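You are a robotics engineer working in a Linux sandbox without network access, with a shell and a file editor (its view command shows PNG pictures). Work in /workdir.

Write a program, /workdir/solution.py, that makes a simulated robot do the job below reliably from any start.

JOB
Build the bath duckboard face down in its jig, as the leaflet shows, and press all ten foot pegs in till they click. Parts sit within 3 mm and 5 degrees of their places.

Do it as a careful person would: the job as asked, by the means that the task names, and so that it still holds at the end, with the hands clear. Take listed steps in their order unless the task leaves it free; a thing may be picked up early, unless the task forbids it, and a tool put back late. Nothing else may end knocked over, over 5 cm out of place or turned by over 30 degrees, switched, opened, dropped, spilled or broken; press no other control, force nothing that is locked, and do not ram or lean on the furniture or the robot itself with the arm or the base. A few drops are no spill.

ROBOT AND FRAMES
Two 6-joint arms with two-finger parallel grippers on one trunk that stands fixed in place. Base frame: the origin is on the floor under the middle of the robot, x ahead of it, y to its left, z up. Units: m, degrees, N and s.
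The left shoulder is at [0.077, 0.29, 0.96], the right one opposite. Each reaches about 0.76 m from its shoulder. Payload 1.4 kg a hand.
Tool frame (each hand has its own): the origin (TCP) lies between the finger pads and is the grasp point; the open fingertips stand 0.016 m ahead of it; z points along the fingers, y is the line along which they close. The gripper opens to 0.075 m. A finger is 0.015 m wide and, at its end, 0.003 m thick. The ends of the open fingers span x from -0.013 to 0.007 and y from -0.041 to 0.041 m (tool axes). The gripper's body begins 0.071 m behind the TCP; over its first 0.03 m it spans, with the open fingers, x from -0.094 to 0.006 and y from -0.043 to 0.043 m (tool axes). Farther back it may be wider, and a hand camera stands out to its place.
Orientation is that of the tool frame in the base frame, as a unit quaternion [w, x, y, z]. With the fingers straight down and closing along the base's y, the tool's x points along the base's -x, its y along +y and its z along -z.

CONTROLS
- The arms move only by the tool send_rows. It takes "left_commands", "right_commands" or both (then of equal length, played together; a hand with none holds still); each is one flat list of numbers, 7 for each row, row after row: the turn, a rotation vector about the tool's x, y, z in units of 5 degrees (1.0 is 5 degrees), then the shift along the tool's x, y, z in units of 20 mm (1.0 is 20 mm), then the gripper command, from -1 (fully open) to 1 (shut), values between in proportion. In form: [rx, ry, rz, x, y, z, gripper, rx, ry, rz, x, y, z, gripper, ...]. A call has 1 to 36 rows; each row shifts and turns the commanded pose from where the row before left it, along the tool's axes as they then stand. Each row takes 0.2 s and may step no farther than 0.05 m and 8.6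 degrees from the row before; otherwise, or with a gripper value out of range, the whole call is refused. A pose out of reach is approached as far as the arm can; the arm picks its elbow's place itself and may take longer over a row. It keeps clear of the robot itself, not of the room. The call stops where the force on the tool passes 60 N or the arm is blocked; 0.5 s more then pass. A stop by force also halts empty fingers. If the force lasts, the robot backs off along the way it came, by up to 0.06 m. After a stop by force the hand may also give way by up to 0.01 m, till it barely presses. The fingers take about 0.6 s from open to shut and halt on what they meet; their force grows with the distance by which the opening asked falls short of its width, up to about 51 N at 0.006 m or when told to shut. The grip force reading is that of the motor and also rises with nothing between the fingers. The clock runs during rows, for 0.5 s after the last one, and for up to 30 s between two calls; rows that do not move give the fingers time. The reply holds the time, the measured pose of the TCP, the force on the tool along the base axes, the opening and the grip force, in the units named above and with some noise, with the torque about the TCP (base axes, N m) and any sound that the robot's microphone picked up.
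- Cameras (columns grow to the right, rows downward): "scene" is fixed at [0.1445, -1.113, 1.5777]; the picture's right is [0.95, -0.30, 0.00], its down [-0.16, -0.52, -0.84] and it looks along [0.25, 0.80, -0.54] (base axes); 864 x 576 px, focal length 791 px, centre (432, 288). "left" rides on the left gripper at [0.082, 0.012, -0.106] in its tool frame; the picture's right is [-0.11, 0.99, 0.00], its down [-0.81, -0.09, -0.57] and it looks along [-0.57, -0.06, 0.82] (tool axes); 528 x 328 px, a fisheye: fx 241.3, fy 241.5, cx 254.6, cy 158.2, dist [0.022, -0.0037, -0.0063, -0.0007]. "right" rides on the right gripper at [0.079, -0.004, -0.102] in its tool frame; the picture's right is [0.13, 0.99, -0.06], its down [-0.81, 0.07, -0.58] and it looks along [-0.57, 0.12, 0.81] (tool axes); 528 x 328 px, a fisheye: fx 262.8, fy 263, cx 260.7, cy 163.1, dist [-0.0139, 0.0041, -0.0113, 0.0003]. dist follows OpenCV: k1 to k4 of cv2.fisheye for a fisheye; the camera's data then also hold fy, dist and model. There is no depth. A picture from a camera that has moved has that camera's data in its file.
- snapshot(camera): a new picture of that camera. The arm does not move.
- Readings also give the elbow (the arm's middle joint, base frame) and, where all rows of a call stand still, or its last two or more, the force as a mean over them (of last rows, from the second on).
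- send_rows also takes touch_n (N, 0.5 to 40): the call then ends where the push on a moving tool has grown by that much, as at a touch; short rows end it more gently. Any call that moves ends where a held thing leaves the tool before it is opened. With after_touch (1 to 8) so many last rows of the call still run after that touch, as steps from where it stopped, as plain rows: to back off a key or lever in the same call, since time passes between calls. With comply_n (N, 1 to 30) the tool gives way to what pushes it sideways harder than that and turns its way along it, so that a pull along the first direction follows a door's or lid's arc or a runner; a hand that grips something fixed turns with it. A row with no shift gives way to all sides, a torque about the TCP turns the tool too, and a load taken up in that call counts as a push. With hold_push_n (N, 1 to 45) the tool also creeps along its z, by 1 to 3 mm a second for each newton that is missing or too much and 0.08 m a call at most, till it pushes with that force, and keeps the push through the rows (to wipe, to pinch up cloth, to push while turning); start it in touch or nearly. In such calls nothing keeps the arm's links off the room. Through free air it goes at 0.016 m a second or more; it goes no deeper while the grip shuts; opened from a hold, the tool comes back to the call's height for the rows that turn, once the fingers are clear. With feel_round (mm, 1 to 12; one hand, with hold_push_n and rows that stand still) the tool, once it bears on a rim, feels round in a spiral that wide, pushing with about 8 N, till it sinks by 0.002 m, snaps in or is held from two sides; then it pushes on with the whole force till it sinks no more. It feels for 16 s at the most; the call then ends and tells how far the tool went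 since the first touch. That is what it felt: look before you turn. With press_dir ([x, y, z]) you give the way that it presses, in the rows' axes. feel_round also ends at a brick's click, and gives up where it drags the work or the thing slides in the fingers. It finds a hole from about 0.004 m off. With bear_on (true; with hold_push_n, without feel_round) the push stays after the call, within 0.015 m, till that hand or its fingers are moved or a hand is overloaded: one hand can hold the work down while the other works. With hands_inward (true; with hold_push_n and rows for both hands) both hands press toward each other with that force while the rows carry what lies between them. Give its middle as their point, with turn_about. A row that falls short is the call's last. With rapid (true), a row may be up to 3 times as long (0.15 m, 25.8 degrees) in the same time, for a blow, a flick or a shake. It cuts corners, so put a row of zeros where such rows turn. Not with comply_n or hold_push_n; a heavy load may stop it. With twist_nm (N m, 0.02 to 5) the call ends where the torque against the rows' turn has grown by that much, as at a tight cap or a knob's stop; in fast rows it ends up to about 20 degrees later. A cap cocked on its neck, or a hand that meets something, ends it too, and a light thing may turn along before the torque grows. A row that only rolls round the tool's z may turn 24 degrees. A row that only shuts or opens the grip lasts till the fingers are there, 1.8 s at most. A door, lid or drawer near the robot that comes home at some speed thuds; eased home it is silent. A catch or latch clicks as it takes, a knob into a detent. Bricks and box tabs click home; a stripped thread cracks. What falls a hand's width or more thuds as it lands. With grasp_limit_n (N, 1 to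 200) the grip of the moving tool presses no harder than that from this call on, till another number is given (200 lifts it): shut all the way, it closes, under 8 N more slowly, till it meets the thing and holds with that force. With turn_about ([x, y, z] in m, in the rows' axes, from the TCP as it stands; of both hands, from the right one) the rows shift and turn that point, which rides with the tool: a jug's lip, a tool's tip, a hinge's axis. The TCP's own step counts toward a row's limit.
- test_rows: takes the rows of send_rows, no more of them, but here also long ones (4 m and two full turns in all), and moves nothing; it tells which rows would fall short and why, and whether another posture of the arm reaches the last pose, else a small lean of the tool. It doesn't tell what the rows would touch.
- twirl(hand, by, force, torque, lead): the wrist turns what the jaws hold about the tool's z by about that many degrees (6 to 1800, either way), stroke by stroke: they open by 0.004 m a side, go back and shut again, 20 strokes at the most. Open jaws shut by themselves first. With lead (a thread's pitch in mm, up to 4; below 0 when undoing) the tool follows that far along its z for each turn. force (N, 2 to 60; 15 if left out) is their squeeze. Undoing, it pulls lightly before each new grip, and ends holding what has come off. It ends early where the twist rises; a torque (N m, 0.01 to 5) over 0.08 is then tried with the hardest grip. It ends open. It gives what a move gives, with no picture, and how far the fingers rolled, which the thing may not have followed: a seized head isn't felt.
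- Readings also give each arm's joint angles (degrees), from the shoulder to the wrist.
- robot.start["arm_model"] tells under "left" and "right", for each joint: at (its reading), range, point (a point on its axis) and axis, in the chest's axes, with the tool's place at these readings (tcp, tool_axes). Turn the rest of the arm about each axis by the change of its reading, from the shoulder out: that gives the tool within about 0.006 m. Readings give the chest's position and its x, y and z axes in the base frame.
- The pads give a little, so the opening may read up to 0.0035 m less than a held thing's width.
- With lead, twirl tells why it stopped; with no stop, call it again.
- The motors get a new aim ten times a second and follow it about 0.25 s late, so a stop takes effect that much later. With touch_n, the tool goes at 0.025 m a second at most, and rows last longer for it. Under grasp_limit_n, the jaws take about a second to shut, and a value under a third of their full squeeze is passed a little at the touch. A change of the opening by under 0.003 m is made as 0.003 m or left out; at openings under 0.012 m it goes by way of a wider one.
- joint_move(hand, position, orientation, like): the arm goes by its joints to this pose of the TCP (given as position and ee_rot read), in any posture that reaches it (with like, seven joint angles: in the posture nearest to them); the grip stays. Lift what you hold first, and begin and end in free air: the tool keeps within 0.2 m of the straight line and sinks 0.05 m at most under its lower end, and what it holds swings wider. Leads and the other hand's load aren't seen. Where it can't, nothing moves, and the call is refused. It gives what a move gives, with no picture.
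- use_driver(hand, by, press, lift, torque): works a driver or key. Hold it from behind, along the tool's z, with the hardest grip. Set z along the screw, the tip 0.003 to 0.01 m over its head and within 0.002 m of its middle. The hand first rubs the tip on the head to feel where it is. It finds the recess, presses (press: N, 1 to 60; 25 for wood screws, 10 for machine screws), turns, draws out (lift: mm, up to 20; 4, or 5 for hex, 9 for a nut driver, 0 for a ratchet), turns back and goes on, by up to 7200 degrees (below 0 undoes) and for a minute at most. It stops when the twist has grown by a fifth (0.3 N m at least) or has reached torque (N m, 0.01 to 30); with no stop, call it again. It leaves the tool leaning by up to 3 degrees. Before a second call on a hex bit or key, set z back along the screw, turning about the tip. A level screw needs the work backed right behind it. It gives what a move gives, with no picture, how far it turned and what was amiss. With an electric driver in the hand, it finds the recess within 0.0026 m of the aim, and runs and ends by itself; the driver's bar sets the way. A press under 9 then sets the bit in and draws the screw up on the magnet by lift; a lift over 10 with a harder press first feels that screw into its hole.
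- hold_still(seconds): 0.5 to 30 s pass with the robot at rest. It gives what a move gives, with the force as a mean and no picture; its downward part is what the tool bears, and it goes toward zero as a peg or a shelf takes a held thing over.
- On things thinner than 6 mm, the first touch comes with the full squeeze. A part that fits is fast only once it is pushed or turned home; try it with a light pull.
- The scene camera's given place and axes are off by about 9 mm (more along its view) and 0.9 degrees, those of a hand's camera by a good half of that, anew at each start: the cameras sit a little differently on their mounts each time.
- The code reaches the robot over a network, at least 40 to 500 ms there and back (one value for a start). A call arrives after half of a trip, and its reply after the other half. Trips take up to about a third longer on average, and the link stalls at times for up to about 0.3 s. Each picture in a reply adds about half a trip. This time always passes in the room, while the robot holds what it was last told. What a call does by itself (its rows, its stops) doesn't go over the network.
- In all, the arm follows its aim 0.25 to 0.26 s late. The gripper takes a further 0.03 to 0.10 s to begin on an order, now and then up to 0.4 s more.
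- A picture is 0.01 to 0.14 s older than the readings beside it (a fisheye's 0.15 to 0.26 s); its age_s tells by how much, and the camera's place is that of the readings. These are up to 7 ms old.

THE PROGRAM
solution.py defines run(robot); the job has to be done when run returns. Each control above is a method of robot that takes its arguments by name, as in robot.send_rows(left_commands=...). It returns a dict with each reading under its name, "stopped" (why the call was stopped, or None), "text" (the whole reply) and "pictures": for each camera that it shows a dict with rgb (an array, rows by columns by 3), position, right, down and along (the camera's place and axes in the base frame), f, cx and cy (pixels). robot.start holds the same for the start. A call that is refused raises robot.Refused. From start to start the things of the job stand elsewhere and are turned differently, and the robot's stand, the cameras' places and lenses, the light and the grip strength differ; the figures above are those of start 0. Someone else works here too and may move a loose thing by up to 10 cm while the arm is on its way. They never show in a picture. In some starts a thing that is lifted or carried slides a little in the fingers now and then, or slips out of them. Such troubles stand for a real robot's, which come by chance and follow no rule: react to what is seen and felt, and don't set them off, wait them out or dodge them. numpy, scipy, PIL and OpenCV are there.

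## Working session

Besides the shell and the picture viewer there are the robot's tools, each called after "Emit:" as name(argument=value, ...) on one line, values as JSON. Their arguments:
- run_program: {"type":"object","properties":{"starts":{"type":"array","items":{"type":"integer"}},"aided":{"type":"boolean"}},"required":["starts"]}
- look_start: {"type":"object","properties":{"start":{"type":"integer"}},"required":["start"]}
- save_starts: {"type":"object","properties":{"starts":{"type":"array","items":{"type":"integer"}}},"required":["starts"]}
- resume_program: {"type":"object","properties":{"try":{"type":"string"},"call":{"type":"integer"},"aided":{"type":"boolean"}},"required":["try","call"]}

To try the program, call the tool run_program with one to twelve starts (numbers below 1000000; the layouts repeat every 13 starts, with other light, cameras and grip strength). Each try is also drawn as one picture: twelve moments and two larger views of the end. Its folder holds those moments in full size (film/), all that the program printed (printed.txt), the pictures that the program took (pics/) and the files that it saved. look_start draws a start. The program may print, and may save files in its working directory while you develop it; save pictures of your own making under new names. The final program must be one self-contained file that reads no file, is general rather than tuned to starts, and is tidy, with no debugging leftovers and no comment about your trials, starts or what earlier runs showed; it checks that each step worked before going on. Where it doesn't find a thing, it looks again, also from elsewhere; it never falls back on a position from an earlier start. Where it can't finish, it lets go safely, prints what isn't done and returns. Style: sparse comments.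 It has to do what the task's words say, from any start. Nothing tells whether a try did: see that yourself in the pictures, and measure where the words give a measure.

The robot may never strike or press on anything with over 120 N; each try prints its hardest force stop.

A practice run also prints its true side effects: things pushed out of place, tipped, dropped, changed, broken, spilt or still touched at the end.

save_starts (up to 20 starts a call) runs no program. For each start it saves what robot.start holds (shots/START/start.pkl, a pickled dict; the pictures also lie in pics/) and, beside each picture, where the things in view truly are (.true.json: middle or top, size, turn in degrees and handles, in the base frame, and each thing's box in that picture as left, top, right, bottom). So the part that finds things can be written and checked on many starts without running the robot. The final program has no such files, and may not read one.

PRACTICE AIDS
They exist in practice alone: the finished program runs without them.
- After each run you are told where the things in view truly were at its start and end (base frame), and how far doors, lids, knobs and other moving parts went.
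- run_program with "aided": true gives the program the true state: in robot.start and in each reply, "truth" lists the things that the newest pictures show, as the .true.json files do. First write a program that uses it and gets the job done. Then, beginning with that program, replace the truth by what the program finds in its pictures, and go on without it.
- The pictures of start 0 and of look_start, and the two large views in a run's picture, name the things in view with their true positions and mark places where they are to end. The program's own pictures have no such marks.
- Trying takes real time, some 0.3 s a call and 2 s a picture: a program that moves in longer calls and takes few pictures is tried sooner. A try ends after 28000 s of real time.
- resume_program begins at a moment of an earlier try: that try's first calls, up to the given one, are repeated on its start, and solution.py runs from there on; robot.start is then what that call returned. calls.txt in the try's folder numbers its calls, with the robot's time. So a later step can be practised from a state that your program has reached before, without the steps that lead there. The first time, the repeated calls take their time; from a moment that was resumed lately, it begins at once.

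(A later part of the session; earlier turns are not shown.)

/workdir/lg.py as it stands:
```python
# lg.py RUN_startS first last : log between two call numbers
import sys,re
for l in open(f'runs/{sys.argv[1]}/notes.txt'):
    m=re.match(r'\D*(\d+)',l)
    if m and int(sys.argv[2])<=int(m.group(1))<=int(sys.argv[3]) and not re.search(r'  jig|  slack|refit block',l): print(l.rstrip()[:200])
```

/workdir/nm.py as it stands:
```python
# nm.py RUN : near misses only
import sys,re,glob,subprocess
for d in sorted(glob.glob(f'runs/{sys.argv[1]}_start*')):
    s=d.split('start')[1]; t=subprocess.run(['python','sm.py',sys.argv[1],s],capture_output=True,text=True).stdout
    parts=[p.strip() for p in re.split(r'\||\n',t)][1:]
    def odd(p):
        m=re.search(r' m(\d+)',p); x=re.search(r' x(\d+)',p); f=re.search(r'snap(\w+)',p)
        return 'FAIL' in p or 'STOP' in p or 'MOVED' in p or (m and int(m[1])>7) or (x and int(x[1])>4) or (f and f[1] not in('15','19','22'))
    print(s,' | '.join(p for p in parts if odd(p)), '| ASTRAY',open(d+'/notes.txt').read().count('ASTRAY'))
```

```bash
cd /workdir; grep -v -E "  jig|slack" runs/066_start221/notes.txt | cut -c1-170; python nm.py 062 | cut -c1-200 | grep -v "^ c[0-9]\{4\}" | head -70
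```

```text
c0 t0 p-1 routes [15.1]
c0 t0 p-1 HOP L [623.9 -295.2 759.6] right tilt 24.74 lean -8.00 open 26.00 lay-by
c2 t1456 p-1   synced [0.32 -0.29 1.1 -1.5 -0.65 0.22] [0.00 0.20 0.15 0.00 0.00 0.00]
c7 t1472 p0 at grasp [0.09 -0.50 -0.10 -1.3 -0.35 0.39] dz 0.24
c8 t1474 p0 closed 8.80
c8 t1474 p0 hold [10.9 0.00 19.5] -90.00
c9 t1477 p0 drawn [0.65 -0.24 36.7]
c9 t1477 p0 put 0.01 tilt -15.00 lean 0.00 q [36.4 49.4 88.8 55.1 7.5 18.5]
c11 t1486 p0 laid [0.06 0.72 -0.73] [290.1 -79.4 752.3] [0.26 -0.97 -0.00]
c15 t1492 p0   synced [0.06 0.01 -0.31 -0.04 -0.03 0.02] [-0.04 0.08 0.33 -0.04 -0.05 -0.10]
c17 t1496 p1   refit block 1.00 35 [0.02 -0.05 -0.12 1.5 1.5 0.11]
c17 t1496 p1 found peg L [291.1 -78.7 755.5] [0.13 -0.99 -0.04] 0.95 53
c17 t1496 p1 routes [6.2]
c17 t1496 p1 HOP L [290.4 -73.7 755.8] right tilt -35.00 lean 0.00 open 32.00 7
c18 t1506 p1   synced [0.05 0.03 -0.10 -0.02 -0.00 0.11] [0.01 0.10 0.27 -0.02 -0.05 -0.06]
c20 t1512 p2   refit peg 0.93 54 [-1.1 -2.3 -0.00 0.07 1.0 0.76]
c22 t1519 p2 at grasp [0.02 -0.04 -0.05 -1.0 0.46 0.01] dz -0.59
c23 t1521 p2 closed 14.40
c23 t1521 p2 hold [7.0 0.00 13.7] 54.73
c24 t1523 p2 drawn [0.58 -0.70 35.2]
c24 t1523 p2 put 0.00 tilt 54.73 lean 0.00 q [40.4 59.8 69.0 -5.0 0.77 -1.6]
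c26 t1531 p3   refit peg 0.85 34 [-0.37 0.52 0.00 0.06 -0.35 1.1]
c26 t1531 p3   refit batten 1.00 41 [0.02 0.03 -0.07 0.08 -0.02 0.07]
c26 t1531 p3 hold [6.1 -0.38 13.0] 55.25
c26 t1531 p3 put 0.00 tilt 55.25 lean 0.00 q [40.4 59.8 69.9 -6.3 1.1 -1.3]
c28 t1536 p4   refit peg 0.86 36 [0.42 -0.25 0.00 -0.00 0.39 0.04]
c28 t1536 p4   refit batten 0.88 38 [0.01 0.02 -0.00 -0.04 -0.01 0.00]
c28 t1536 p4 hold [6.1 0.05 13.0] 55.00
c29 t1539 p4 try [-0.50 0.00] [1.0 0.00] above [-2.2 0.72 5.8] landed [1.5 0.36 -0.05]
c32 t1545 p4 try [-2.0 0.00] [1.5 0.16] above [-3.8 -0.04 7.2] landed [-3.0 -0.12 -5.3]
c33 t1547 p4 deeper [-4.5 0.12 -10.2]
c34 t1551 p4 SAID heard: snap
c34 t1551 p4 push 15 [-6.8 0.07 -6.8] [1.2 -0.26 11.3]  1
c35 t1553 p4 eased [-1.3 -2.9 0.91]
c37 t1556 p4 CHECKPOINT peg10
c37 t1556 p4 real 210.03 cpu 15.05
212 c81 s2l 0 FAILED it is not where it was 48.10 | ASTRAY 0
215 c105 s3l 0 FAILED it is not where it was 50.00 | ASTRAY 0
216 c222 p77 Ur t25 l0 o32>9 w14 x5 snap15 z-2.2 | c342 p93 Lr t-35 l0 o32>5 w14 x4 snap24 z-1.0 | c376 p96 Lr t-33 l-16 o32>6 FAILED the peg is not where it was 33.10 | ASTRAY 0
219 c271 p81 Ul t40 l0 o32>0 w14 FAILED the peg sticks fast 13.90 | c288 p83 Lr t25 l8 o32>lay-by FAILED the hand did not get to the peg 30.60 | c386 p97 Ll t-35 l0 o32>1 w14 x6 snapNone z8.6 FAILED t
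220 c108 s1l 5 FAILED it is not where it was 48.70 MOVED | c126 s1l 5 FAILED it is not where it was 42.60 MOVED | c165 s2l 2 FAILED it is not where it was 48.70 MOVED | c199 s3l 2 FAILED it is not whe
221 c50 s4l 7 FAILED it does not lie in its seat 37.30 | c308 p100 Lr t-35 l0 o32>4 w16 x15 snap24 z2.1 | c478 p122 Lr t25 l-8 o26>lay-by w0 FAILED the fingers did not close on the peg 0.00 | c490 p12
222 c225 p70 Ur t20 l0 o32>5 w14 FAILED the peg did not go into its hole 14.60 | c321 p80 Ll t-35 l0 o32>4 w14 x1 snap24 z-0.7 | c384 p89 Ur t20 l0 o32>5 w14 x3 snap24 z-1.1 | c441 p95 Lr t-30 l0 o32>
223 c292 p85 Ur t20 l0 o32>4 w14 x2 snap24 z-0.9 | ASTRAY 0
```

```bash
cd /workdir && python sm.py 062 220 222 | tr '|' '\n' | cut -c1-150; python lg.py 062_start220 100 130 | cut -c1-170; grep -E "^c(10[0-9]|11[0-9]|12[0-9]) " runs/062_start220/notes.txt | grep -E "jig|slack" | cut -c1-150
```

```text
== 220 MOVED  MOVED  MOVED  MOVED  
 c68 s0l 1 
 c83 s0r 4 m6 z-0.4 
 c108 s1l 5 FAILED it is not where it was 48.70 MOVED  
 c126 s1l 5 FAILED it is not where it was 42.60 MOVED  
 c144 s1l 5 m3 z-0.7 
 c165 s2l 2 FAILED it is not where it was 48.70 MOVED  
 c181 s2l 3 m2 z-0.5 
 c199 s3l 2 FAILED it is not where it was 48.70 MOVED  
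 c215 s3l 2 m2 z-0.0 
 c236 s4l 5 m2 z-0.0 
 c254 b1r 3 m4 z0.5 
 c300 b0r 0 m3 z-0.5 
 c336 p113 Ur t30 l0 o32>5 w15 x1 snap15 z-0.1 
 c352 p116 Ur t20 l0 o32>8 w15 x3 snap15 z1.0 
 c374 p119 Ur t20 l0 o32>7 w15 x1 snap15 z0.6 
 c390 p122 Ur t15 l0 o32>9 w15 x1 snap15 z-0.1 
 c406 p125 Ur t25 l0 o32>6 w15 x1 snap15 z0.0 
 c422 p128 Ur t30 l0 o32>4 w14 x1 snap15 z0.9 
 c438 p131 Lr t20 l0 o32>lay-by w15 
 c454 p133 Ll t-30 l0 o32>1 w15 x1 snap15 z0.8 
 c471 p136 Lr t20 l0 o32>lay-by w15 
 c487 p138 Ll t-35 l0 o32>3 w15 x1 snap15 z0.3 
 c505 p141 Lr t-29 l16 o32>2 w0 FAILED the fingers did not close on the peg 0.00 
 c517 p144 Lr t30 l0 o32>lay-by w14 
 c530 p146 Lr t-25 l0 o32>0 w14 x1 snap19 z0.1 
 c547 p149 Lr t20 l0 o32>lay-by w15 
 c562 p151 Ll t-30 l0 o32>2 w15 x1 snap15 z0.0
== 222 MOVED  
 c52 s0l 0 
 c64 s0r 1 m2 z-1.0 
 c80 s1l 3 m3 z-0.6 
 c99 s2l 2 m3 z-0.7 
 c115 s3l 1 m3 z-0.3 
 c131 s4l 1 m2 z-0.5 
 c147 b1r 6 m2 z0.2 
 c163 b0r 0 m3 z0.8 
 c189 p64 Ur t35 l0 o32>1 w14 x1 snap22 z-1.1 
 c207 p67 Ur t45 l0 o32>0 w14 x1 snap22 z-0.2 
 c225 p70 Ur t20 l0 o32>5 w14 FAILED the peg did not go into its hole 14.60 
 c305 p78 Lr t25 l8 o32>lay-by w14 
 c321 p80 Ll t-35 l0 o32>4 w14 x1 snap24 z-0.7 
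 c341 p83 Ur t20 l0 o32>7 w14 x2 snap22 z0.1 
 c363 p86 Ur t20 l0 o32>6 w14 x2 snap19 z-0.5 
 c384 p89 Ur t20 l0 o32>5 w14 x3 snap24 z-1.1 
 c411 p92 Ur t25 l0 o32>8 w14 x4 snap22 z-2.0 
 c441 p95 Lr t-30 l0 o32>9 w14 x1 snap24 z-0.5 
 c461 p98 Lr t20 l-8 o26>lay-by w9 
 c474 p100 Lr t-30 l0 o32>2 w14 x2 snap22 z-1.0 
 c495 p103 Lr t30 l8 o26>lay-by w0 FAILED the fingers did not close on the peg 0.00 
 c504 p105 Lr t20 l-8 o26>lay-by w8 
 c521 p108 Lr t-35 l0 o32>3 w14 x1 snap24 z-0.4
c101 t358 p31   refit slat 0.84 59 [0.00 -0.40 -0.04 -0.03 0.01 0.13]
c101 t358 p31   refit slat 0.84 59 [0.43 -0.01 -0.00 0.12 -0.04 -0.05]
c101 t358 p31 miss [-0.64 -1.1 -0.15 1.6 -3.1 5.3]
c103 t362 p32   refit slat 0.96 66 [0.02 0.22 -0.16 0.06 0.00 -0.17]
c103 t362 p32 miss [-0.33 1.5 -0.49 -2.9 1.4 2.6]
c105 t367 p33   refit slat 0.96 66 [0.01 0.10 -0.04 -0.13 -0.03 -0.02]
c105 t367 p33 miss [0.15 -0.11 0.18 -0.00 -0.05 -0.22]
c108 t372 p34   refit slat 0.91 70 [0.04 -0.04 0.03 -0.04 -0.45 -0.36]
c108 t372 p34 LEFT [0.04 -0.04 0.03 -0.04 -0.45 -0.36]
c108 t372 p34 plan slat 1 left 4.79 0 tilt 25.00 along 0.01 roll 12.00 face 0
c112 t393 p35   refit slat 0.51 39 [0.37 1.3 -2.4 -1.1 -14.4 2.6]
c112 t393 p35   refit slat 0.53 42 [5.8 0.96 -2.4 -11.8 -14.0 4.6]
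c112 t393 p35 FAILED it is not where it was 48.70
c117 t408 p36 found batten [495.3 -199.9 752.0] 166.17 0 1.00
c117 t408 p36 found slat [634.4 336.3 751.8] 172.31 0 1.00
c117 t408 p36 found slat [620.9 281.9 752.0] 167.74 0 1.00
c117 t408 p36 plain slat 1 0.96 [283.2 -475.3 762.0] 166.36
c119 t418 p37 plain slat 1 0.81 [311.0 -454.6 762.6] 165.86
c123 t434 p38 found slat [618.0 234.1 751.7] 168.14 0 1.00
c123 t434 p38 found slat [647.6 390.0 752.2] 167.96 0 1.00
c123 t434 p38 MOVED
c126 t445 p39 plan slat 1 left 4.80 0 tilt 25.00 along 0.01 roll 12.00 face 0
c130 t463 p40   refit slat 0.48 36 [-0.11 0.62 -1.9 -2.2 -11.0 1.6]
c130 t463 p40   refit slat 0.48 36 [-0.36 0.64 -1.9 -2.5 -10.9 1.5]
c130 t463 p40 FAILED it is not where it was 42.60
c101 t358 p30   jig right 0.75 121 [0.07 0.07 0.04 0.22 0.52 -0.35] 0.74
c103 t362 p31   jig right 0.72 126 [0.01 0.01 0.11 0.49 0.94 -0.07] 1.70
c105 t367 p32   jig right 0.73 128 [0.01 0.09 0.08 0.18 0.03 -0.15] 0.72
c108 t372 p33   jig right 0.74 146 [-0.01 0.04 -0.08 0.30 0.40 -0.33] 1.03
c112 t393 p34   jig left 0.55 6 [0.13 -0.05 0.02 0.40 0.71 -1.1] 0.52
c112 t393 p34   slack left 0.73 8 [0.02 0.00 0.52 1.2 1.2 -0.35] 0.18
c117 t408 p35   jig scene 0.78 39 [-0.03 -0.01 0.05 -0.72 0.22 0.44] 0.36
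c119 t418 p36   jig right 0.00 0 [0.00 0.00 0.00 0.00 0.00 0.00] 0.00
c119 t418 p36   slack right 0.00 0 [0.00 0.00 0.00 0.00 0.00 0.00] 0.00
c123 t434 p37   jig scene 0.06 4 [-0.01 -0.02 0.01 -0.19 0.22 0.32] 0.03
c123 t434 p37   slack scene 0.19 13 [0.05 -0.03 1.3 13.9 11.9 0.52] 9.87
c126 t445 p38   jig scene 0.77 41 [-0.02 -0.01 0.02 0.01 -0.25 -0.26] 0.21
```

```bash
cd /workdir && python lg.py 062_start222 225 305 | cut -c1-150 | head -60; python lg.py 062_start222 384 412 | cut -c1-150
```

```text
c225 t695 p70 CHECKPOINT peg2
c225 t695 p70 routes [4.3 4.2 4.1 4.2 4.2 10.9 15.5 15.3]
c225 t695 p70 HOP U [527.2 -395.5 773.5] right tilt 20.00 lean 0.00 open 32.00 5
c227 t708 p71   refit peg 0.77 40 [-1.3 0.13 0.00 -1.3 0.07 -0.91]
c229 t713 p71 at grasp [-0.06 0.18 0.13 -1.1 -1.3 -2.5] dz 2.73
c230 t715 p71 closed 13.70
c230 t715 p71 hold [3.3 0.00 17.3] 20.07
c231 t717 p71 drawn [1.5 -0.33 35.8]
c231 t717 p71 put 0.00 tilt 20.07 lean 0.00 q [24.2 45.5 82.3 30.9 -0.65 0.75]
c233 t723 p72   refit peg 0.62 23 [-0.12 1.1 0.00 -0.76 -0.17 -1.0]
c233 t723 p72   refit batten 0.99 97 [-0.01 0.03 -0.02 -0.86 0.63 -0.59]
c233 t723 p72 hold [3.3 -0.00 17.3] 20.07
c233 t723 p72 put 0.00 tilt 20.07 lean 0.00 q [24.2 45.3 82.7 30.6 -0.45 0.70]
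c235 t727 p73   refit peg 0.81 29 [-0.13 1.1 0.00 -0.65 -0.10 -0.77]
c235 t727 p73   refit peg 0.83 30 [-0.13 0.06 -0.00 -0.10 -0.03 -0.22]
c235 t727 p73   refit batten 0.99 93 [-0.01 -0.01 -0.02 -0.16 0.01 -0.11]
c235 t727 p73 hold [4.3 -0.11 17.8] 21.20
c236 t729 p73 try [-0.50 0.00] [1.0 0.00] above [-3.7 1.2 6.2] landed [-3.1 -0.08 -4.9]
c237 t731 p73 deeper [-3.9 0.14 -6.7]
c240 t738 p73 try [-0.50 0.00] [-0.17 -0.04] above [-1.8 -1.7 6.5] landed [0.21 -0.71 0.55]
c243 t744 p73 try [-0.50 0.50] [0.15 -0.36] above [-1.3 1.8 6.0] landed [-0.22 1.7 0.60]
c246 t750 p73 try [-1.0 0.00] [0.27 0.18] above [-1.7 0.32 7.1] landed [-1.7 0.28 -4.5]
c247 t752 p73 deeper [-2.8 0.76 -6.4]
c250 t756 p74   refit peg 0.78 28 [-0.18 -0.17 -0.00 -0.10 -0.15 -0.18]
c250 t756 p74   refit peg 0.76 31 [-0.57 8.2 0.00 1.7 -0.15 -1.6]
c250 t756 p74   refit batten 0.99 96 [-0.00 0.02 0.04 0.29 -0.05 0.13]
c250 t756 p74 hold [4.4 -0.28 17.9] 21.02
c251 t758 p74 try [1.5 0.00] [-0.02 0.31] above [1.8 -0.86 5.5] landed [2.4 0.33 0.01]
c254 t764 p74 try [-0.50 0.00] [0.38 0.45] above [-1.6 -0.35 6.6] landed [-0.37 -0.80 0.23]
c257 t770 p74 try [-3.0 0.00] [0.44 0.09] above [-3.9 -0.24 7.8] landed [-3.3 -0.93 -4.7]
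c258 t772 p74 deeper [-3.8 0.96 -6.5]
c261 t778 p74 try [1.0 0.00] [0.28 -0.33] above [0.77 0.17 6.8] landed [1.2 -0.23 0.46]
c264 t783 p75   refit peg 0.72 26 [-0.14 0.03 -0.00 -0.00 -0.13 -0.03]
c264 t783 p75   refit peg 0.70 30 [-0.24 9.5 0.00 0.17 -0.28 -0.42]
c264 t783 p75   refit batten 0.99 96 [-0.00 0.01 0.02 -0.19 0.60 -0.26]
c264 t783 p75 hold [4.4 -0.42 18.0] 21.06
c265 t785 p75 try [-2.0 0.50] [0.37 -0.43] above [-1.1 0.56 9.9] landed [-2.5 0.98 -4.8]
c266 t787 p75 deeper [-3.5 1.2 -6.5]
c269 t793 p75 try [-5.0 0.50] [0.15 -0.21] above [-5.6 -0.10 6.4] landed [-4.8 0.26 0.55]
c272 t800 p75 try [3.5 -0.50] [0.26 -0.32] above [2.2 1.2 8.7] landed [3.0 0.72 0.22]
c275 t806 p75 try [-0.50 0.50] [0.04 0.23] above [0.03 0.72 7.2] landed [0.58 0.08 0.33]
c278 t810 p76   refit peg 0.67 24 [-0.05 0.06 -0.00 0.00 -0.04 -0.00]
c278 t810 p76   refit peg 0.66 27 [0.09 0.37 -0.00 0.64 -0.03 -0.54]
c278 t810 p76   refit batten 0.99 96 [-0.00 -0.00 0.00 0.34 -0.12 0.12]
c278 t810 p76 hold [4.4 -0.46 18.0] 21.12
c279 t812 p76 try [3.0 -1.0] [0.52 0.04] above [3.8 -2.1 8.7] landed [3.6 -1.5 0.30]
c282 t818 p76 try [-2.0 -1.5] [0.80 -0.21] above [-2.3 -2.4 7.7] landed [-2.1 -1.6 -5.0]
c283 t820 p76 deeper [-3.2 -1.7 -6.7]
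c286 t827 p76 try [4.5 0.00] [0.73 -0.26] above [5.7 0.29 8.3] landed [3.7 -0.31 0.41]
c289 t833 p76 try [-3.5 1.5] [0.37 -0.40] above [-3.8 3.1 7.3] landed [-4.0 2.0 0.49]
c292 t837 p77   refit peg 0.78 28 [0.01 0.10 -0.00 -0.02 -0.02 -0.03]
c292 t837 p77   refit peg 0.76 31 [-0.17 8.3 0.00 0.91 -0.13 -0.95]
c292 t837 p77   refit batten 0.99 96 [-0.00 -0.03 -0.03 -0.50 -0.49 -0.01]
c292 t837 p77 hold [4.5 -0.48 18.0] 21.22
c293 t839 p77 try [1.5 2.0] [0.12 -0.17] above [0.96 1.5 6.7] landed [0.55 1.0 0.17]
c296 t846 p77 try [-5.5 -1.0] [-0.31 -0.60] above [-5.2 -0.51 7.3] landed [-5.7 -0.70 0.10]
c297 t847 p77 FAILED the peg did not go into its hole 14.60
c298 t849 p77 drawn [1.7 0.77 36.3]
c298 t849 p77 put 25.49 tilt -38.62 lean -30.00 q [29.6 68.3 69.7 74.6 20.9 22.7]
c300 t857 p77 laid [-0.72 -0.45 5.9] [288.8 -80.5 750.5] [-0.87 0.04 -0.49]
c384 t1133 p89 CHECKPOINT peg5
c384 t1133 p89 routes [4.2 4.2 15.6 15.3 5.2]
c384 t1133 p89 HOP U [455.1 -324.8 773.2] right tilt 20.00 lean 0.00 open 32.00 5
c386 t1148 p90   refit peg 0.69 25 [0.57 -0.31 0.00 0.22 0.22 -1.2]
c388 t1153 p90 at grasp [-0.10 0.41 0.03 0.97 0.79 -0.67] dz 0.29
c389 t1155 p90 closed 14.10
c389 t1155 p90 hold [1.5 0.00 16.2] 19.88
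c390 t1158 p90 drawn [1.4 -0.27 36.6]
c390 t1158 p90 put 0.00 tilt 19.88 lean 0.00 q [24.2 45.4 82.9 30.5 -0.62 0.73]
c392 t1163 p91   refit peg 0.94 30 [0.10 2.3 -0.00 1.1 0.07 0.23]
c392 t1163 p91   refit batten 0.96 71 [-0.01 0.02 0.04 -0.01 0.28 -0.16]
c392 t1163 p91 hold [0.50 0.07 16.3] 22.23
c392 t1163 p91 put 0.00 tilt 22.23 lean 0.00 q [24.2 43.3 87.4 25.9 -0.58 0.71]
c394 t1168 p92   refit peg 0.70 23 [-0.17 0.55 0.00 0.09 -0.19 -0.06]
c394 t1168 p92   refit peg 0.74 25 [0.02 0.60 -0.00 1.0 -0.11 -0.62]
c394 t1168 p92   refit batten 0.97 68 [-0.00 -0.04 -0.01 -0.06 0.01 0.12]
c394 t1168 p92 hold [0.49 -0.13 16.3] 22.78
c395 t1170 p92 try [-1.5 0.00] [1.0 0.00] above [-3.5 1.3 6.4] landed [-3.2 0.35 -2.5]
c396 t1172 p92 deeper [-3.7 0.69 -3.1]
c399 t1178 p92 try [-1.0 0.00] [0.24 0.16] above [-1.1 -0.36 7.5] landed [-3.4 -0.88 -2.5]
c400 t1180 p92 deeper [-4.4 -0.11 -3.3]
c403 t1186 p92 try [-1.0 0.00] [-0.86 -0.24] above [0.37 -0.18 6.6] landed [-0.63 0.18 -6.6]
c404 t1188 p92 deeper [-1.4 0.38 -9.3]
c405 t1191 p92 push 15 [-2.6 0.52 -0.13] [-3.6 0.44 13.5]  0
c406 t1195 p92 push 19 [-3.4 0.45 -1.8] [-0.72 0.11 17.0]  0
c407 t1198 p92 push 22 [-4.2 0.73 -4.3] [-1.3 0.13 17.2]  0
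c408 t1201 p92 SAID heard: snap
c408 t1201 p92 push 24 [-4.6 0.22 -7.3] [-0.70 -0.34 19.3]  1
c409 t1204 p92 eased [0.63 -0.42 -1.1]
c411 t1207 p92 CHECKPOINT peg6
c411 t1207 p92 routes [4.2 15.6 15.3 5.2]
c411 t1207 p92 HOP U [498.5 -326.3 773.2] right tilt 25.00 lean 0.00 open 32.00 8
```

```bash
cd /workdir && python show.py 062_start220 2 1.6 - 35 38 40 44; sed -n 1,64p src/job.py; sed -n 84,130p src/job.py
```

```text
Carry = collections.namedtuple("Carry", "cost grasp rest arm bar")
GRIPPED, SLIPPED = [1.5, 3, 1.5, 2, 2, 2], [4, 10, 2, 6, 1, 4]
LEAD = np.array([0.03, 0.03, 0.03, 0.005, 0.005, 0.005])


def bar_grasps(flip, tilt, along):
    return tips_at(tool_axes(flip, tilt), np.outer(along, [1, 0, 0]), -0.011, 0)


def on_edge(bar, roll):
    """A bar's poses, in its own frame, when it is rolled up on one long edge."""
    _, half, height = bar.shape.boxes[0, 3:] * [1, 1, 2]
    rise = half * np.abs(np.sin(roll)) + height * (np.cos(roll) - 1)
    return pose(about(0, roll), np.stack([0 * roll, -0.7 * height * np.sin(roll), rise], -1))


def flank(bar):
    """The frame of the face that a quarter turn toward the right way up brings to the top."""
    _, half, depth = bar.shape.boxes[0, 3:]
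    return pose(about(0, -np.pi / 2), [0, half, -depth])


class Builder(Bench):
    """Lays the slats and battens."""

    def __init__(self, robot):
        super().__init__(robot)
        self.snags = []

    def seats(self, kind):
        s = self.scale
        if kind == "slat":
            return [self.jig.T @ shift(s * np.array([0, k * PITCH, SLAT[2]])) for k in range(-2, 3)]
        top = SLAT[2] + BATTEN[2] - NOTCH
        return [self.jig.T @ pose(about(2, np.pi / 2), s * np.array([k * SPAN, 0, top])) for k in (-1, 1)]

    def seated(self, kind):
        """The bar that lies in each seat, or None."""
        def sits(bar, seat):
            T = inv(seat) @ bar.T
            height = T[2, 3] + 0.1 * abs(T[2, 0])
            return not bar.face and norm(T[:2, 3]) < 0.003 and height < 0.0026 and abs(T[1, 0]) < 0.03
        return [next((bar for bar in self.all_of(kind) if sits(bar, seat)), None) for seat in self.seats(kind)]

    def loose(self, kind):
        return [bar for bar in self.all_of(kind) if bar not in self.seated(kind)]

    def add_bar(self, bar):
        sunk = self.in_jig(bar) and bar.place[2] < self.seats(bar.kind)[0][2, 3] - 0.012
        known = any(same_bar(bar.T, other.T) for other in self.all_of("slat", "batten"))
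        if self.lacking(bar.kind) and bar.place[0] < 0.72 and not sunk and not known:
            note("found", bar.kind, bar.place * 1000, yaw_of(bar.T) / DEG, bar.face, bar.support)
            self.things.append(bar)

    def note_bars(self, view):
        heights = self.level + np.array([0.013] if view.dist is None else [0.013, 0.035])
        for kind, found in find_bars(view, self.scale, heights):
            bar = Thing(kind, bar_shape(self.scale, kind), found.T)
            if view.dist is None and self.in_jig(bar):
                bar.T[:3, 3] = view.on_level(bar.place, self.seats(kind)[0][2, 3] + 0.006)
            self.add_bar(bar)

                return Thing(kind, bar_shape(self.scale, kind, face), found.T, face, found.support)
        return None

    def inspect_bar(self, bar):
        """Looks down on what seems to be a bar; notes those with holes, and returns one without or None."""
        with contextlib.suppress(Failure):
            view = self.look_at(self.nearest(bar.place), bar.place, 0.27, wrap(yaw_of(bar.T) + np.pi / 2, np.pi))
            self.note_bars(view)
            return self.plain_bar(view, bar.kind, 0.72)

    def look_over(self, bars, spread):
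        """Makes sure from above how some bars lie, and forgets those that are not there."""
        for _ in range(3):
            if not bars:
                return
            middle = np.mean([bar.place for bar in bars], 0)
            view = self.look_at(min(self.arms, key=lambda arm: norm(arm.T[:3, 3] - middle)), middle, 0.22)
            shown = [bar for bar in bars if len(trace(view, bar.shape, bar.T)[0]) > 35]
            for bar in shown:
                if not self.refit(view, bar, spread, 0.5):
                    self.forget([bar])
                self.see_face(view, bar)
            bars = [bar for bar in bars if bar not in shown]

    def survey(self, kind):
        """Finds the loose bars anew. A doubtful one without holes counts only if too few others turn up anywhere."""
        self.forget(self.loose("slat") + self.loose("batten"))
        hints, suspects = [], []
        for number, view in enumerate(self.views()):
            self.note_bars(view)
            if not self.all_of("block"):
                self.note_block(view)
            if hint := self.plain_bar(view, kind, 0.55, hints):
                hints.append(hint)
                suspects += filter(None, [self.inspect_bar(hint)])
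                if suspects and suspects[-1].support > 0.95 + 0.02 * self.snags_at(suspects[-1].T):
                    self.add_bar(suspects.pop())
            if not self.lacking(kind) and (self.all_of("block") or number > 8):
                break
        for bar in sorted(suspects, key=lambda bar: 0.05 * self.snags_at(bar.T) - bar.support):
            urgent = not self.loose(kind) or norm(bar.place - self.jig.place) < 0.09
            if urgent and np.isfinite(self.best_carry(bar, bar.T, bar.T, [0]).cost):
                self.add_bar(bar)
        if self.lacking(kind) and not self.loose(kind):
            raise Failure(f"no {kind} was found")
        with contextlib.suppress(Failure):
            self.look_over([bar for bar in self.loose(kind) if self.in_jig(bar)], [3, 1, 1.5, 5, 5, 6])
```

```bash
cd /workdir && sed -n 140,419p src/job.py | grep -v "^ *note("
```

```text
    def plan_carry(self, arm, bar, start, seat, rolls, lean):
        """The best way from a pose to a seat, with the tool in the bar's frame and the bar in the seat's."""
        width, floor = 2 * bar.shape.boxes[0, 4], self.level - MAT - 0.002
        flip, tilt, along, end, roll = choices([0, np.pi], np.arange(-25, 46, 5) * DEG, np.arange(-0.08, 0.081, 0.01),
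                                               [0, np.pi], np.array(rolls) * DEG)
        holds, rests = bar_grasps(flip, tilt, along), spin(end) @ on_edge(bar, roll)
        grasps = shift(-0.006 * abs(lean) * UP) @ on_edge(bar, lean) @ holds
        takes, puts = start @ grasps, seat @ rests @ holds
        costs = (strain(arm, takes) + strain(arm, puts) + (np.abs(along) / 0.04 - 1.25 * bool(bar.face)) ** 2
                 + (tilt / (30 * DEG)) ** 2 + (np.maximum(tilt / DEG - 35, 0) / 8) ** 2 + np.abs(roll) / (4 * DEG)
                 + abs(lean) / DEG + self.reluctance(start, flip + 50 * along))
        best, cost = cheapest(costs, lambda some: crowding(self.gap(takes[some], width + 0.006, [bar], floor))
                              + crowding(self.gap(puts[some], width + 0.003, [bar], floor)))
        return Carry(cost, grasps[best or 0], rests[best or 0], arm, bar)

    def best_carry(self, bar, start, seat, rolls=range(-24, 25, 4)):
        """The better arm's carry; the hand leans sideways only to a bar that it cannot reach otherwise."""
        for leans in ([0], [-8, 8], [-16, 16]):
            carries = [self.plan_carry(arm, bar, start, seat, rolls, lean * DEG) for arm in self.arms for lean in leans]
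            best = min(carries, key=lambda carry: carry.cost)
            if np.isfinite(best.cost):
                break
        return best

    def lay_bys(self, bar):
        """Poses for a bar on the free table between the arms."""
        spots = [pose(about(2, yaw * DEG), [x, y, self.level - MAT])
                 for x, y, yaw in itertools.product((0.33, 0.28), (0.0, 0.1, -0.1), (90, 70, 110))]
        balls = np.c_[np.linspace(-0.12, 0.12, 13), np.zeros((13, 2)), np.full(13, 0.035)]
        others = [thing for thing in self.things if thing is not bar]
        return [shift(2 * bar.shape.boxes[0, 5] * UP) @ T for T in spots if clearance(T, balls, others, 0) > 0]

    def approach(self, arm, bar, grasp):
        """Stops above a bar and makes sure of its place, and of which face is up."""
        width = 2 * bar.shape.boxes[0, 4]
        arm.opening = max(np.arange(0.018, 0.005, -0.002) + width,
                          key=lambda opening: min(self.gap(bar.T @ grasp, opening, [bar], 0), (opening - width) / 2))
        self.travel(arm, shift(0.033 * UP) @ bar.T @ grasp)
        least = 0.6 if self.snags_at(bar.T) > 1 else 0.76
        for _ in range(3):
            view = self.look(arm)
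            if not (self.refit(view, bar, [3, 1.5, 2, 5, 5, 4], 0.8)
                    or self.refit(view, bar, [8, 3, 3, 8, 8, 6], least, 3000)):
                raise Failure("it is not where it was")
            if norm((bar.T @ grasp - arm.T)[:2, 3]) < 0.004 and norm(six(inv(arm.T) @ bar.T @ grasp)[:3]) < 3 * DEG:
                break
            arm.settle(shift(0.025 * UP) @ bar.T @ grasp)
        self.see_face(view, bar)

    def see_face(self, view, bar):
        if bar.face != 1:
            bar.face = 2 * int(upside_down(view, bar.kind, bar.T, self.scale))
            bar.shape = bar_shape(self.scale, bar.kind, bar.face)

    def take_bar(self, arm, bar, grasp):
        arm.glide(bar.T @ shift(0.016 * UP) @ grasp, bar.T @ grasp)
        arm.grip(0)
        if not -0.006 < arm.width - 2 * bar.shape.boxes[0, 4] < 0.003:
            raise Failure("the fingers did not close on it")
        arm.held, arm.hold = bar, inv(arm.T) @ bar.T @ on_edge(bar, np.arctan(grasp[2, 1] / grasp[1, 1]))

    def plan_handover(self, giver, taker, gripped):
        """Where one hand is to hold a bar out, and the other's grasp on it."""
        back, balls = shift(-0.06 * UP), hand_balls(0.05)
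        along = gripped[0, 3] - np.copysign([0.09, 0.11], gripped[0, 3])
        grasps = bar_grasps(*choices([0, np.pi], np.arange(-15, 31, 15) * DEG, along))
        apart = np.array([(norm(apply(grasp, balls[:, :3])[:, None] - apply(gripped, balls[:, :3]), axis=2)
                           - balls[:, 3] - balls[:, 3:]).min() for grasp in grasps])
        k, yaw, roll, x, y = choices(np.flatnonzero(apart > 0.02), np.arange(0, 360, 15) * DEG,
                                     np.arange(-90, 91, 15) * DEG, [0.36, 0.42], [-0.08, 0, 0.08])
        shows = pose(about(2, yaw) @ about(0, roll), np.c_[x, y, 0 * x + self.level + 0.15])
        hands = [(arm, shows @ grasp @ step) for arm, grasp in ((giver, gripped), (taker, grasps[k]))
                 for step in (np.eye(4), back)]
        costs = sum(strain(arm, poses, 0) + 0.15 * (arm.motors(poses)[:, 4:] ** 2).sum(1) for arm, poses in hands)
        costs += (4 * grasps[:, 2, 0] ** 2 + (grasps[:, 0, 3] / 0.07) ** 2 + crowding(apart, 0.07))[k]
        best, _ = cheapest(costs, lambda some: sum(crowding(self.gap(poses[some], OPEN) - 0.02, 0.02)
                                                   for _, poses in hands))
        if best is None:
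            raise Failure("it cannot be passed to the other hand")
        return shows[best] @ gripped, grasps[k[best]]

    def turn_over(self, giver, bar):
        """Gives a bar that lay on a wrong face a quarter turn, by passing it to the other hand."""
        taker = self.other(giver)
        self.see_held(giver, GRIPPED, SLIPPED)
        offer, grasp = self.plan_handover(giver, taker, inv(giver.hold @ flank(bar)))
        self.travel(giver, offer)
        face = bar.face - 1
        turned = Thing(bar.kind, bar_shape(self.scale, bar.kind, face), giver.T @ giver.hold @ flank(bar), face)
        self.things[self.things.index(bar)], taker.opening = turned, 0.055
        try:
            self.travel(taker, turned.T @ shift(0.05 * UP) @ grasp)
            self.refit(self.look(taker), turned, [3, 3, 3, 4, 4, 4], 0.5)
            self.take_bar(taker, turned, grasp)
        finally:
            spare = giver if taker.held else taker
            spare.held = None
            spare.grip(0.05)
            spare.glide(spare.T @ shift(-0.06 * UP), pace=0.01, fade=False)
        self.lay_aside(taker)

    def lay_aside(self, arm):
        spots = [T @ spin(end) for T in self.lay_bys(arm.held) for end in (0, np.pi)]
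        if not spots:
            raise Failure("there is no room to lay it down")
        self.set_down(arm, min(spots, key=lambda T: strain(arm, T @ inv(arm.hold))))

    def set_down(self, arm, T):
        self.travel(arm, shift(0.035 * UP) @ T @ inv(arm.hold))
        arm.glide(shift(-0.002 * UP) @ T @ inv(arm.hold))
        arm.held.T, arm.held = T, None
        arm.grip(arm.width + 0.008)
        arm.glide(arm.T @ shift(-0.025 * UP), fade=False)
        self.let_go(arm, 0)

    def seat_bar(self, arm, bar, index, rest):
        def goal(height):
            return shift(height * UP) @ self.seats(bar.kind)[index] @ rest

        def miss():
            self.belief.loosen_jig(0.0003)
            self.see_held(arm, [0.3, 1, 0.3, 1, 0.5, 1], SLIPPED)
            return six(inv(goal(0)) @ bar.T)

        def line_up():
            for _ in range(3):
                arm.settle(goal(0.011) @ inv(arm.hold))
                if 0.1 * abs(miss()[2]) + norm((bar.T - goal(0))[:2, 3]) < 0.002:
                    return

        def sinks_in():
            # A command far below a bar that is held up would shove it outward, so the command keeps near it.
            lead, height = np.zeros(6), -0.002
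            for push in (0, 1.5, 1.5, 1.5, 2.5):
                arm.glide(goal(height - 0.003) @ nudge(lead) @ inv(arm.hold), pace=0.002, push=push)
                error, height = miss(), (bar.T - goal(0))[2, 3]
                if height + max(0.1 * abs(error[1]), 0.0012) < 0.0035:
                    return True
                lead = np.clip(0.6 * lead - error * [0, 0.7, 1.3, 1.3, 1.3, 0], -LEAD, LEAD)
            return False

        for _ in self.till_jig_shows():
            self.travel(arm, goal(0.03) @ inv(arm.hold))
            self.see_held(arm, GRIPPED, SLIPPED)
        for _ in range(3):
            line_up()
            if sinks_in():
                break
        if bar.kind == "slat" and abs(rest[2, 1]) > 0.1:
            # Drawn against the stop at its lower edge, a slat that stands aslant drops in whole.
            arm.glide(goal(0) @ shift([0, -0.018 * rest[2, 1], 0]) @ inv(arm.hold), pace=0.002, push=1.5)
        self.let_go(arm)
        view, left = self.look(arm), bar.T
        bar.T = self.seats(bar.kind)[index] @ spin(yaw_of(rest))
        if not self.refit(view, bar, [1.5, 1, 1, 2, 2, 2], 0.68):
            bar.T = left
            raise Failure("it does not lie in its seat")

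    def recover(self, arm):
        """Puts down what the hand still holds, if need be right where it is, and draws the hand back."""
        if arm.held and arm.width > 0.003:
            with contextlib.suppress(Failure):
                arm.rise(0.03)
                return self.lay_aside(arm)
        with contextlib.suppress(Failure):
            if arm.held and arm.width > 0.003:
                corners = np.concatenate(Thing("load", arm.held.shape, arm.T @ arm.hold).lumps())
                arm.rise(min(self.level - corners[:, 2].min(), 0))
        with contextlib.suppress(Failure):
            self.let_go(arm, 0.012)

    def next_carry(self, kind):
        """The carry to do next, and its seat's number or else the pose of a lay-by."""
        seats, bars = self.seats(kind), self.loose(kind)
        empty = [k for k, bar in enumerate(self.seated(kind)) if not bar]
        index = max(empty, key=lambda k: seats[k][0, 3])
        astray = [bar for bar in bars if self.in_jig(bar)]
        if astray:
            bars = [max(astray, key=lambda bar: bar.place[2])]
            index = min(empty, key=lambda k: norm(seats[k][:3, 3] - bars[0].place))
        options = [(self.best_carry(bar, bar.T, bar.T, [0]), 0, index) for bar in bars if bar.face]
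        options += [(self.best_carry(bar, bar.T, seats[index]), 0, index) for bar in bars if not bar.face]
        if min(carry.cost for carry, _, _ in options) > 4:
            options += [(self.best_carry(bar, bar.T, T, [0]), 3 + self.best_carry(bar, T, seats[index]).cost, T)
                        for bar in bars for T in self.lay_bys(bar)[:3]]
        carry, onward, goal = min(options, key=lambda option: option[0].cost + option[1])
        if not np.isfinite(carry.cost + onward):
            raise Failure(f"no {kind} is within reach")
        return carry, goal

    def move_bar(self, carry, goal):
        _, grasp, rest, arm, bar = carry
        source, face = bar.place, bar.face
        try:
            self.approach(arm, bar, grasp)
            if bar.face != face or bar in self.seated(bar.kind):
                return
            self.take_bar(arm, bar, grasp)
            arm.rise(0.035)
            if bar.face:
                self.turn_over(arm, bar)
            elif isinstance(goal, int):
                self.seat_bar(arm, bar, goal, rest)
            else:
                self.set_down(arm, goal @ rest)
        except Failure as trouble:
            self.snags.append(source)
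            self.recover(self.other(arm) if self.other(arm).held else arm)
            raise

    def plan_slide(self, goal, width):
        """The arm that best slides the jig to a pose, and its grasp across a pair of the jig's posts."""
        x, y, yaw, tilt, low = choices([-SPAN, SPAN], [-POSTS[1], POSTS[1]], [-np.pi / 2, np.pi / 2],
                                       np.arange(-20, 41, 10) * DEG, [0.007, 0.015])
        grasps = tips_at(tool_axes(yaw, tilt), self.scale * np.c_[x, y, 0 * x], low, 0)
        costs = np.array([strain(arm, self.jig.T @ grasps) + strain(arm, goal @ grasps) for arm in self.arms])
        costs += (tilt / (30 * DEG)) ** 2 + 300 * low + crowding(self.gap(self.jig.T @ grasps, width + 0.008))
        side, best = np.unravel_index(costs.argmin(), costs.shape)
        if not np.isfinite(costs.min()):
            raise Failure("the jig is out of reach")
        return self.arms[side], grasps[best]

    def slide_jig(self, goal):
        width = (2 * POSTS[0] + POST[0]) * self.scale
        arm, grasp = self.plan_slide(goal, width)
        arm.opening, target = width + 0.016, goal @ grasp
        self.travel(arm, shift(0.04 * UP) @ self.jig.T @ grasp)
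        self.look(arm)
        try:
            arm.glide(shift(0.02 * UP) @ self.jig.T @ grasp, self.jig.T @ grasp)
            arm.grip(0)
            if abs(arm.width - width) < 0.006:
                arm.glide(target)
                arm.glide(shift((target - arm.T)[:3, 3] * [1, 1, 0]) @ target)
                arm.glide(arm.T, fade=False)
        finally:
            self.jig_lost = True
            self.let_go(arm, 0.016)

    def restore_jig(self):
        """Makes sure of the jig's place, and slides it back if it has been moved away."""
        self.seek_jig()
        for _ in range(2):
            if 0.025 < norm(self.berth[:2, 3]) < 0.14:
                with contextlib.suppress(Failure):
                    self.slide_jig(self.jig.T @ shift(-self.berth[2, 3] * UP) @ self.berth)
                self.seek_jig()
        self.berth = np.eye(4)

    def all_seated(self, kind):
        self.look_over(self.seated(kind), [0.3, 0.2, 0.5, 1.5, 1.5, 0.3])
        return all(self.seated(kind))

    def lay_all(self, kind):
        for _ in range(20 + 4 * len(self.seats(kind))):
            self.restore_jig()
            if not all(self.seated(kind)) and not self.loose(kind):
                self.survey(kind)
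                continue
            try:
                if not all(self.seated(kind)):
                    self.move_bar(*self.next_carry(kind))
                elif self.all_seated(kind):
                    checkpoint(self, kind)
                    return
            except Failure:
                self.forget(self.loose(kind))
        raise Failure(f"not every {kind} is seated")
```

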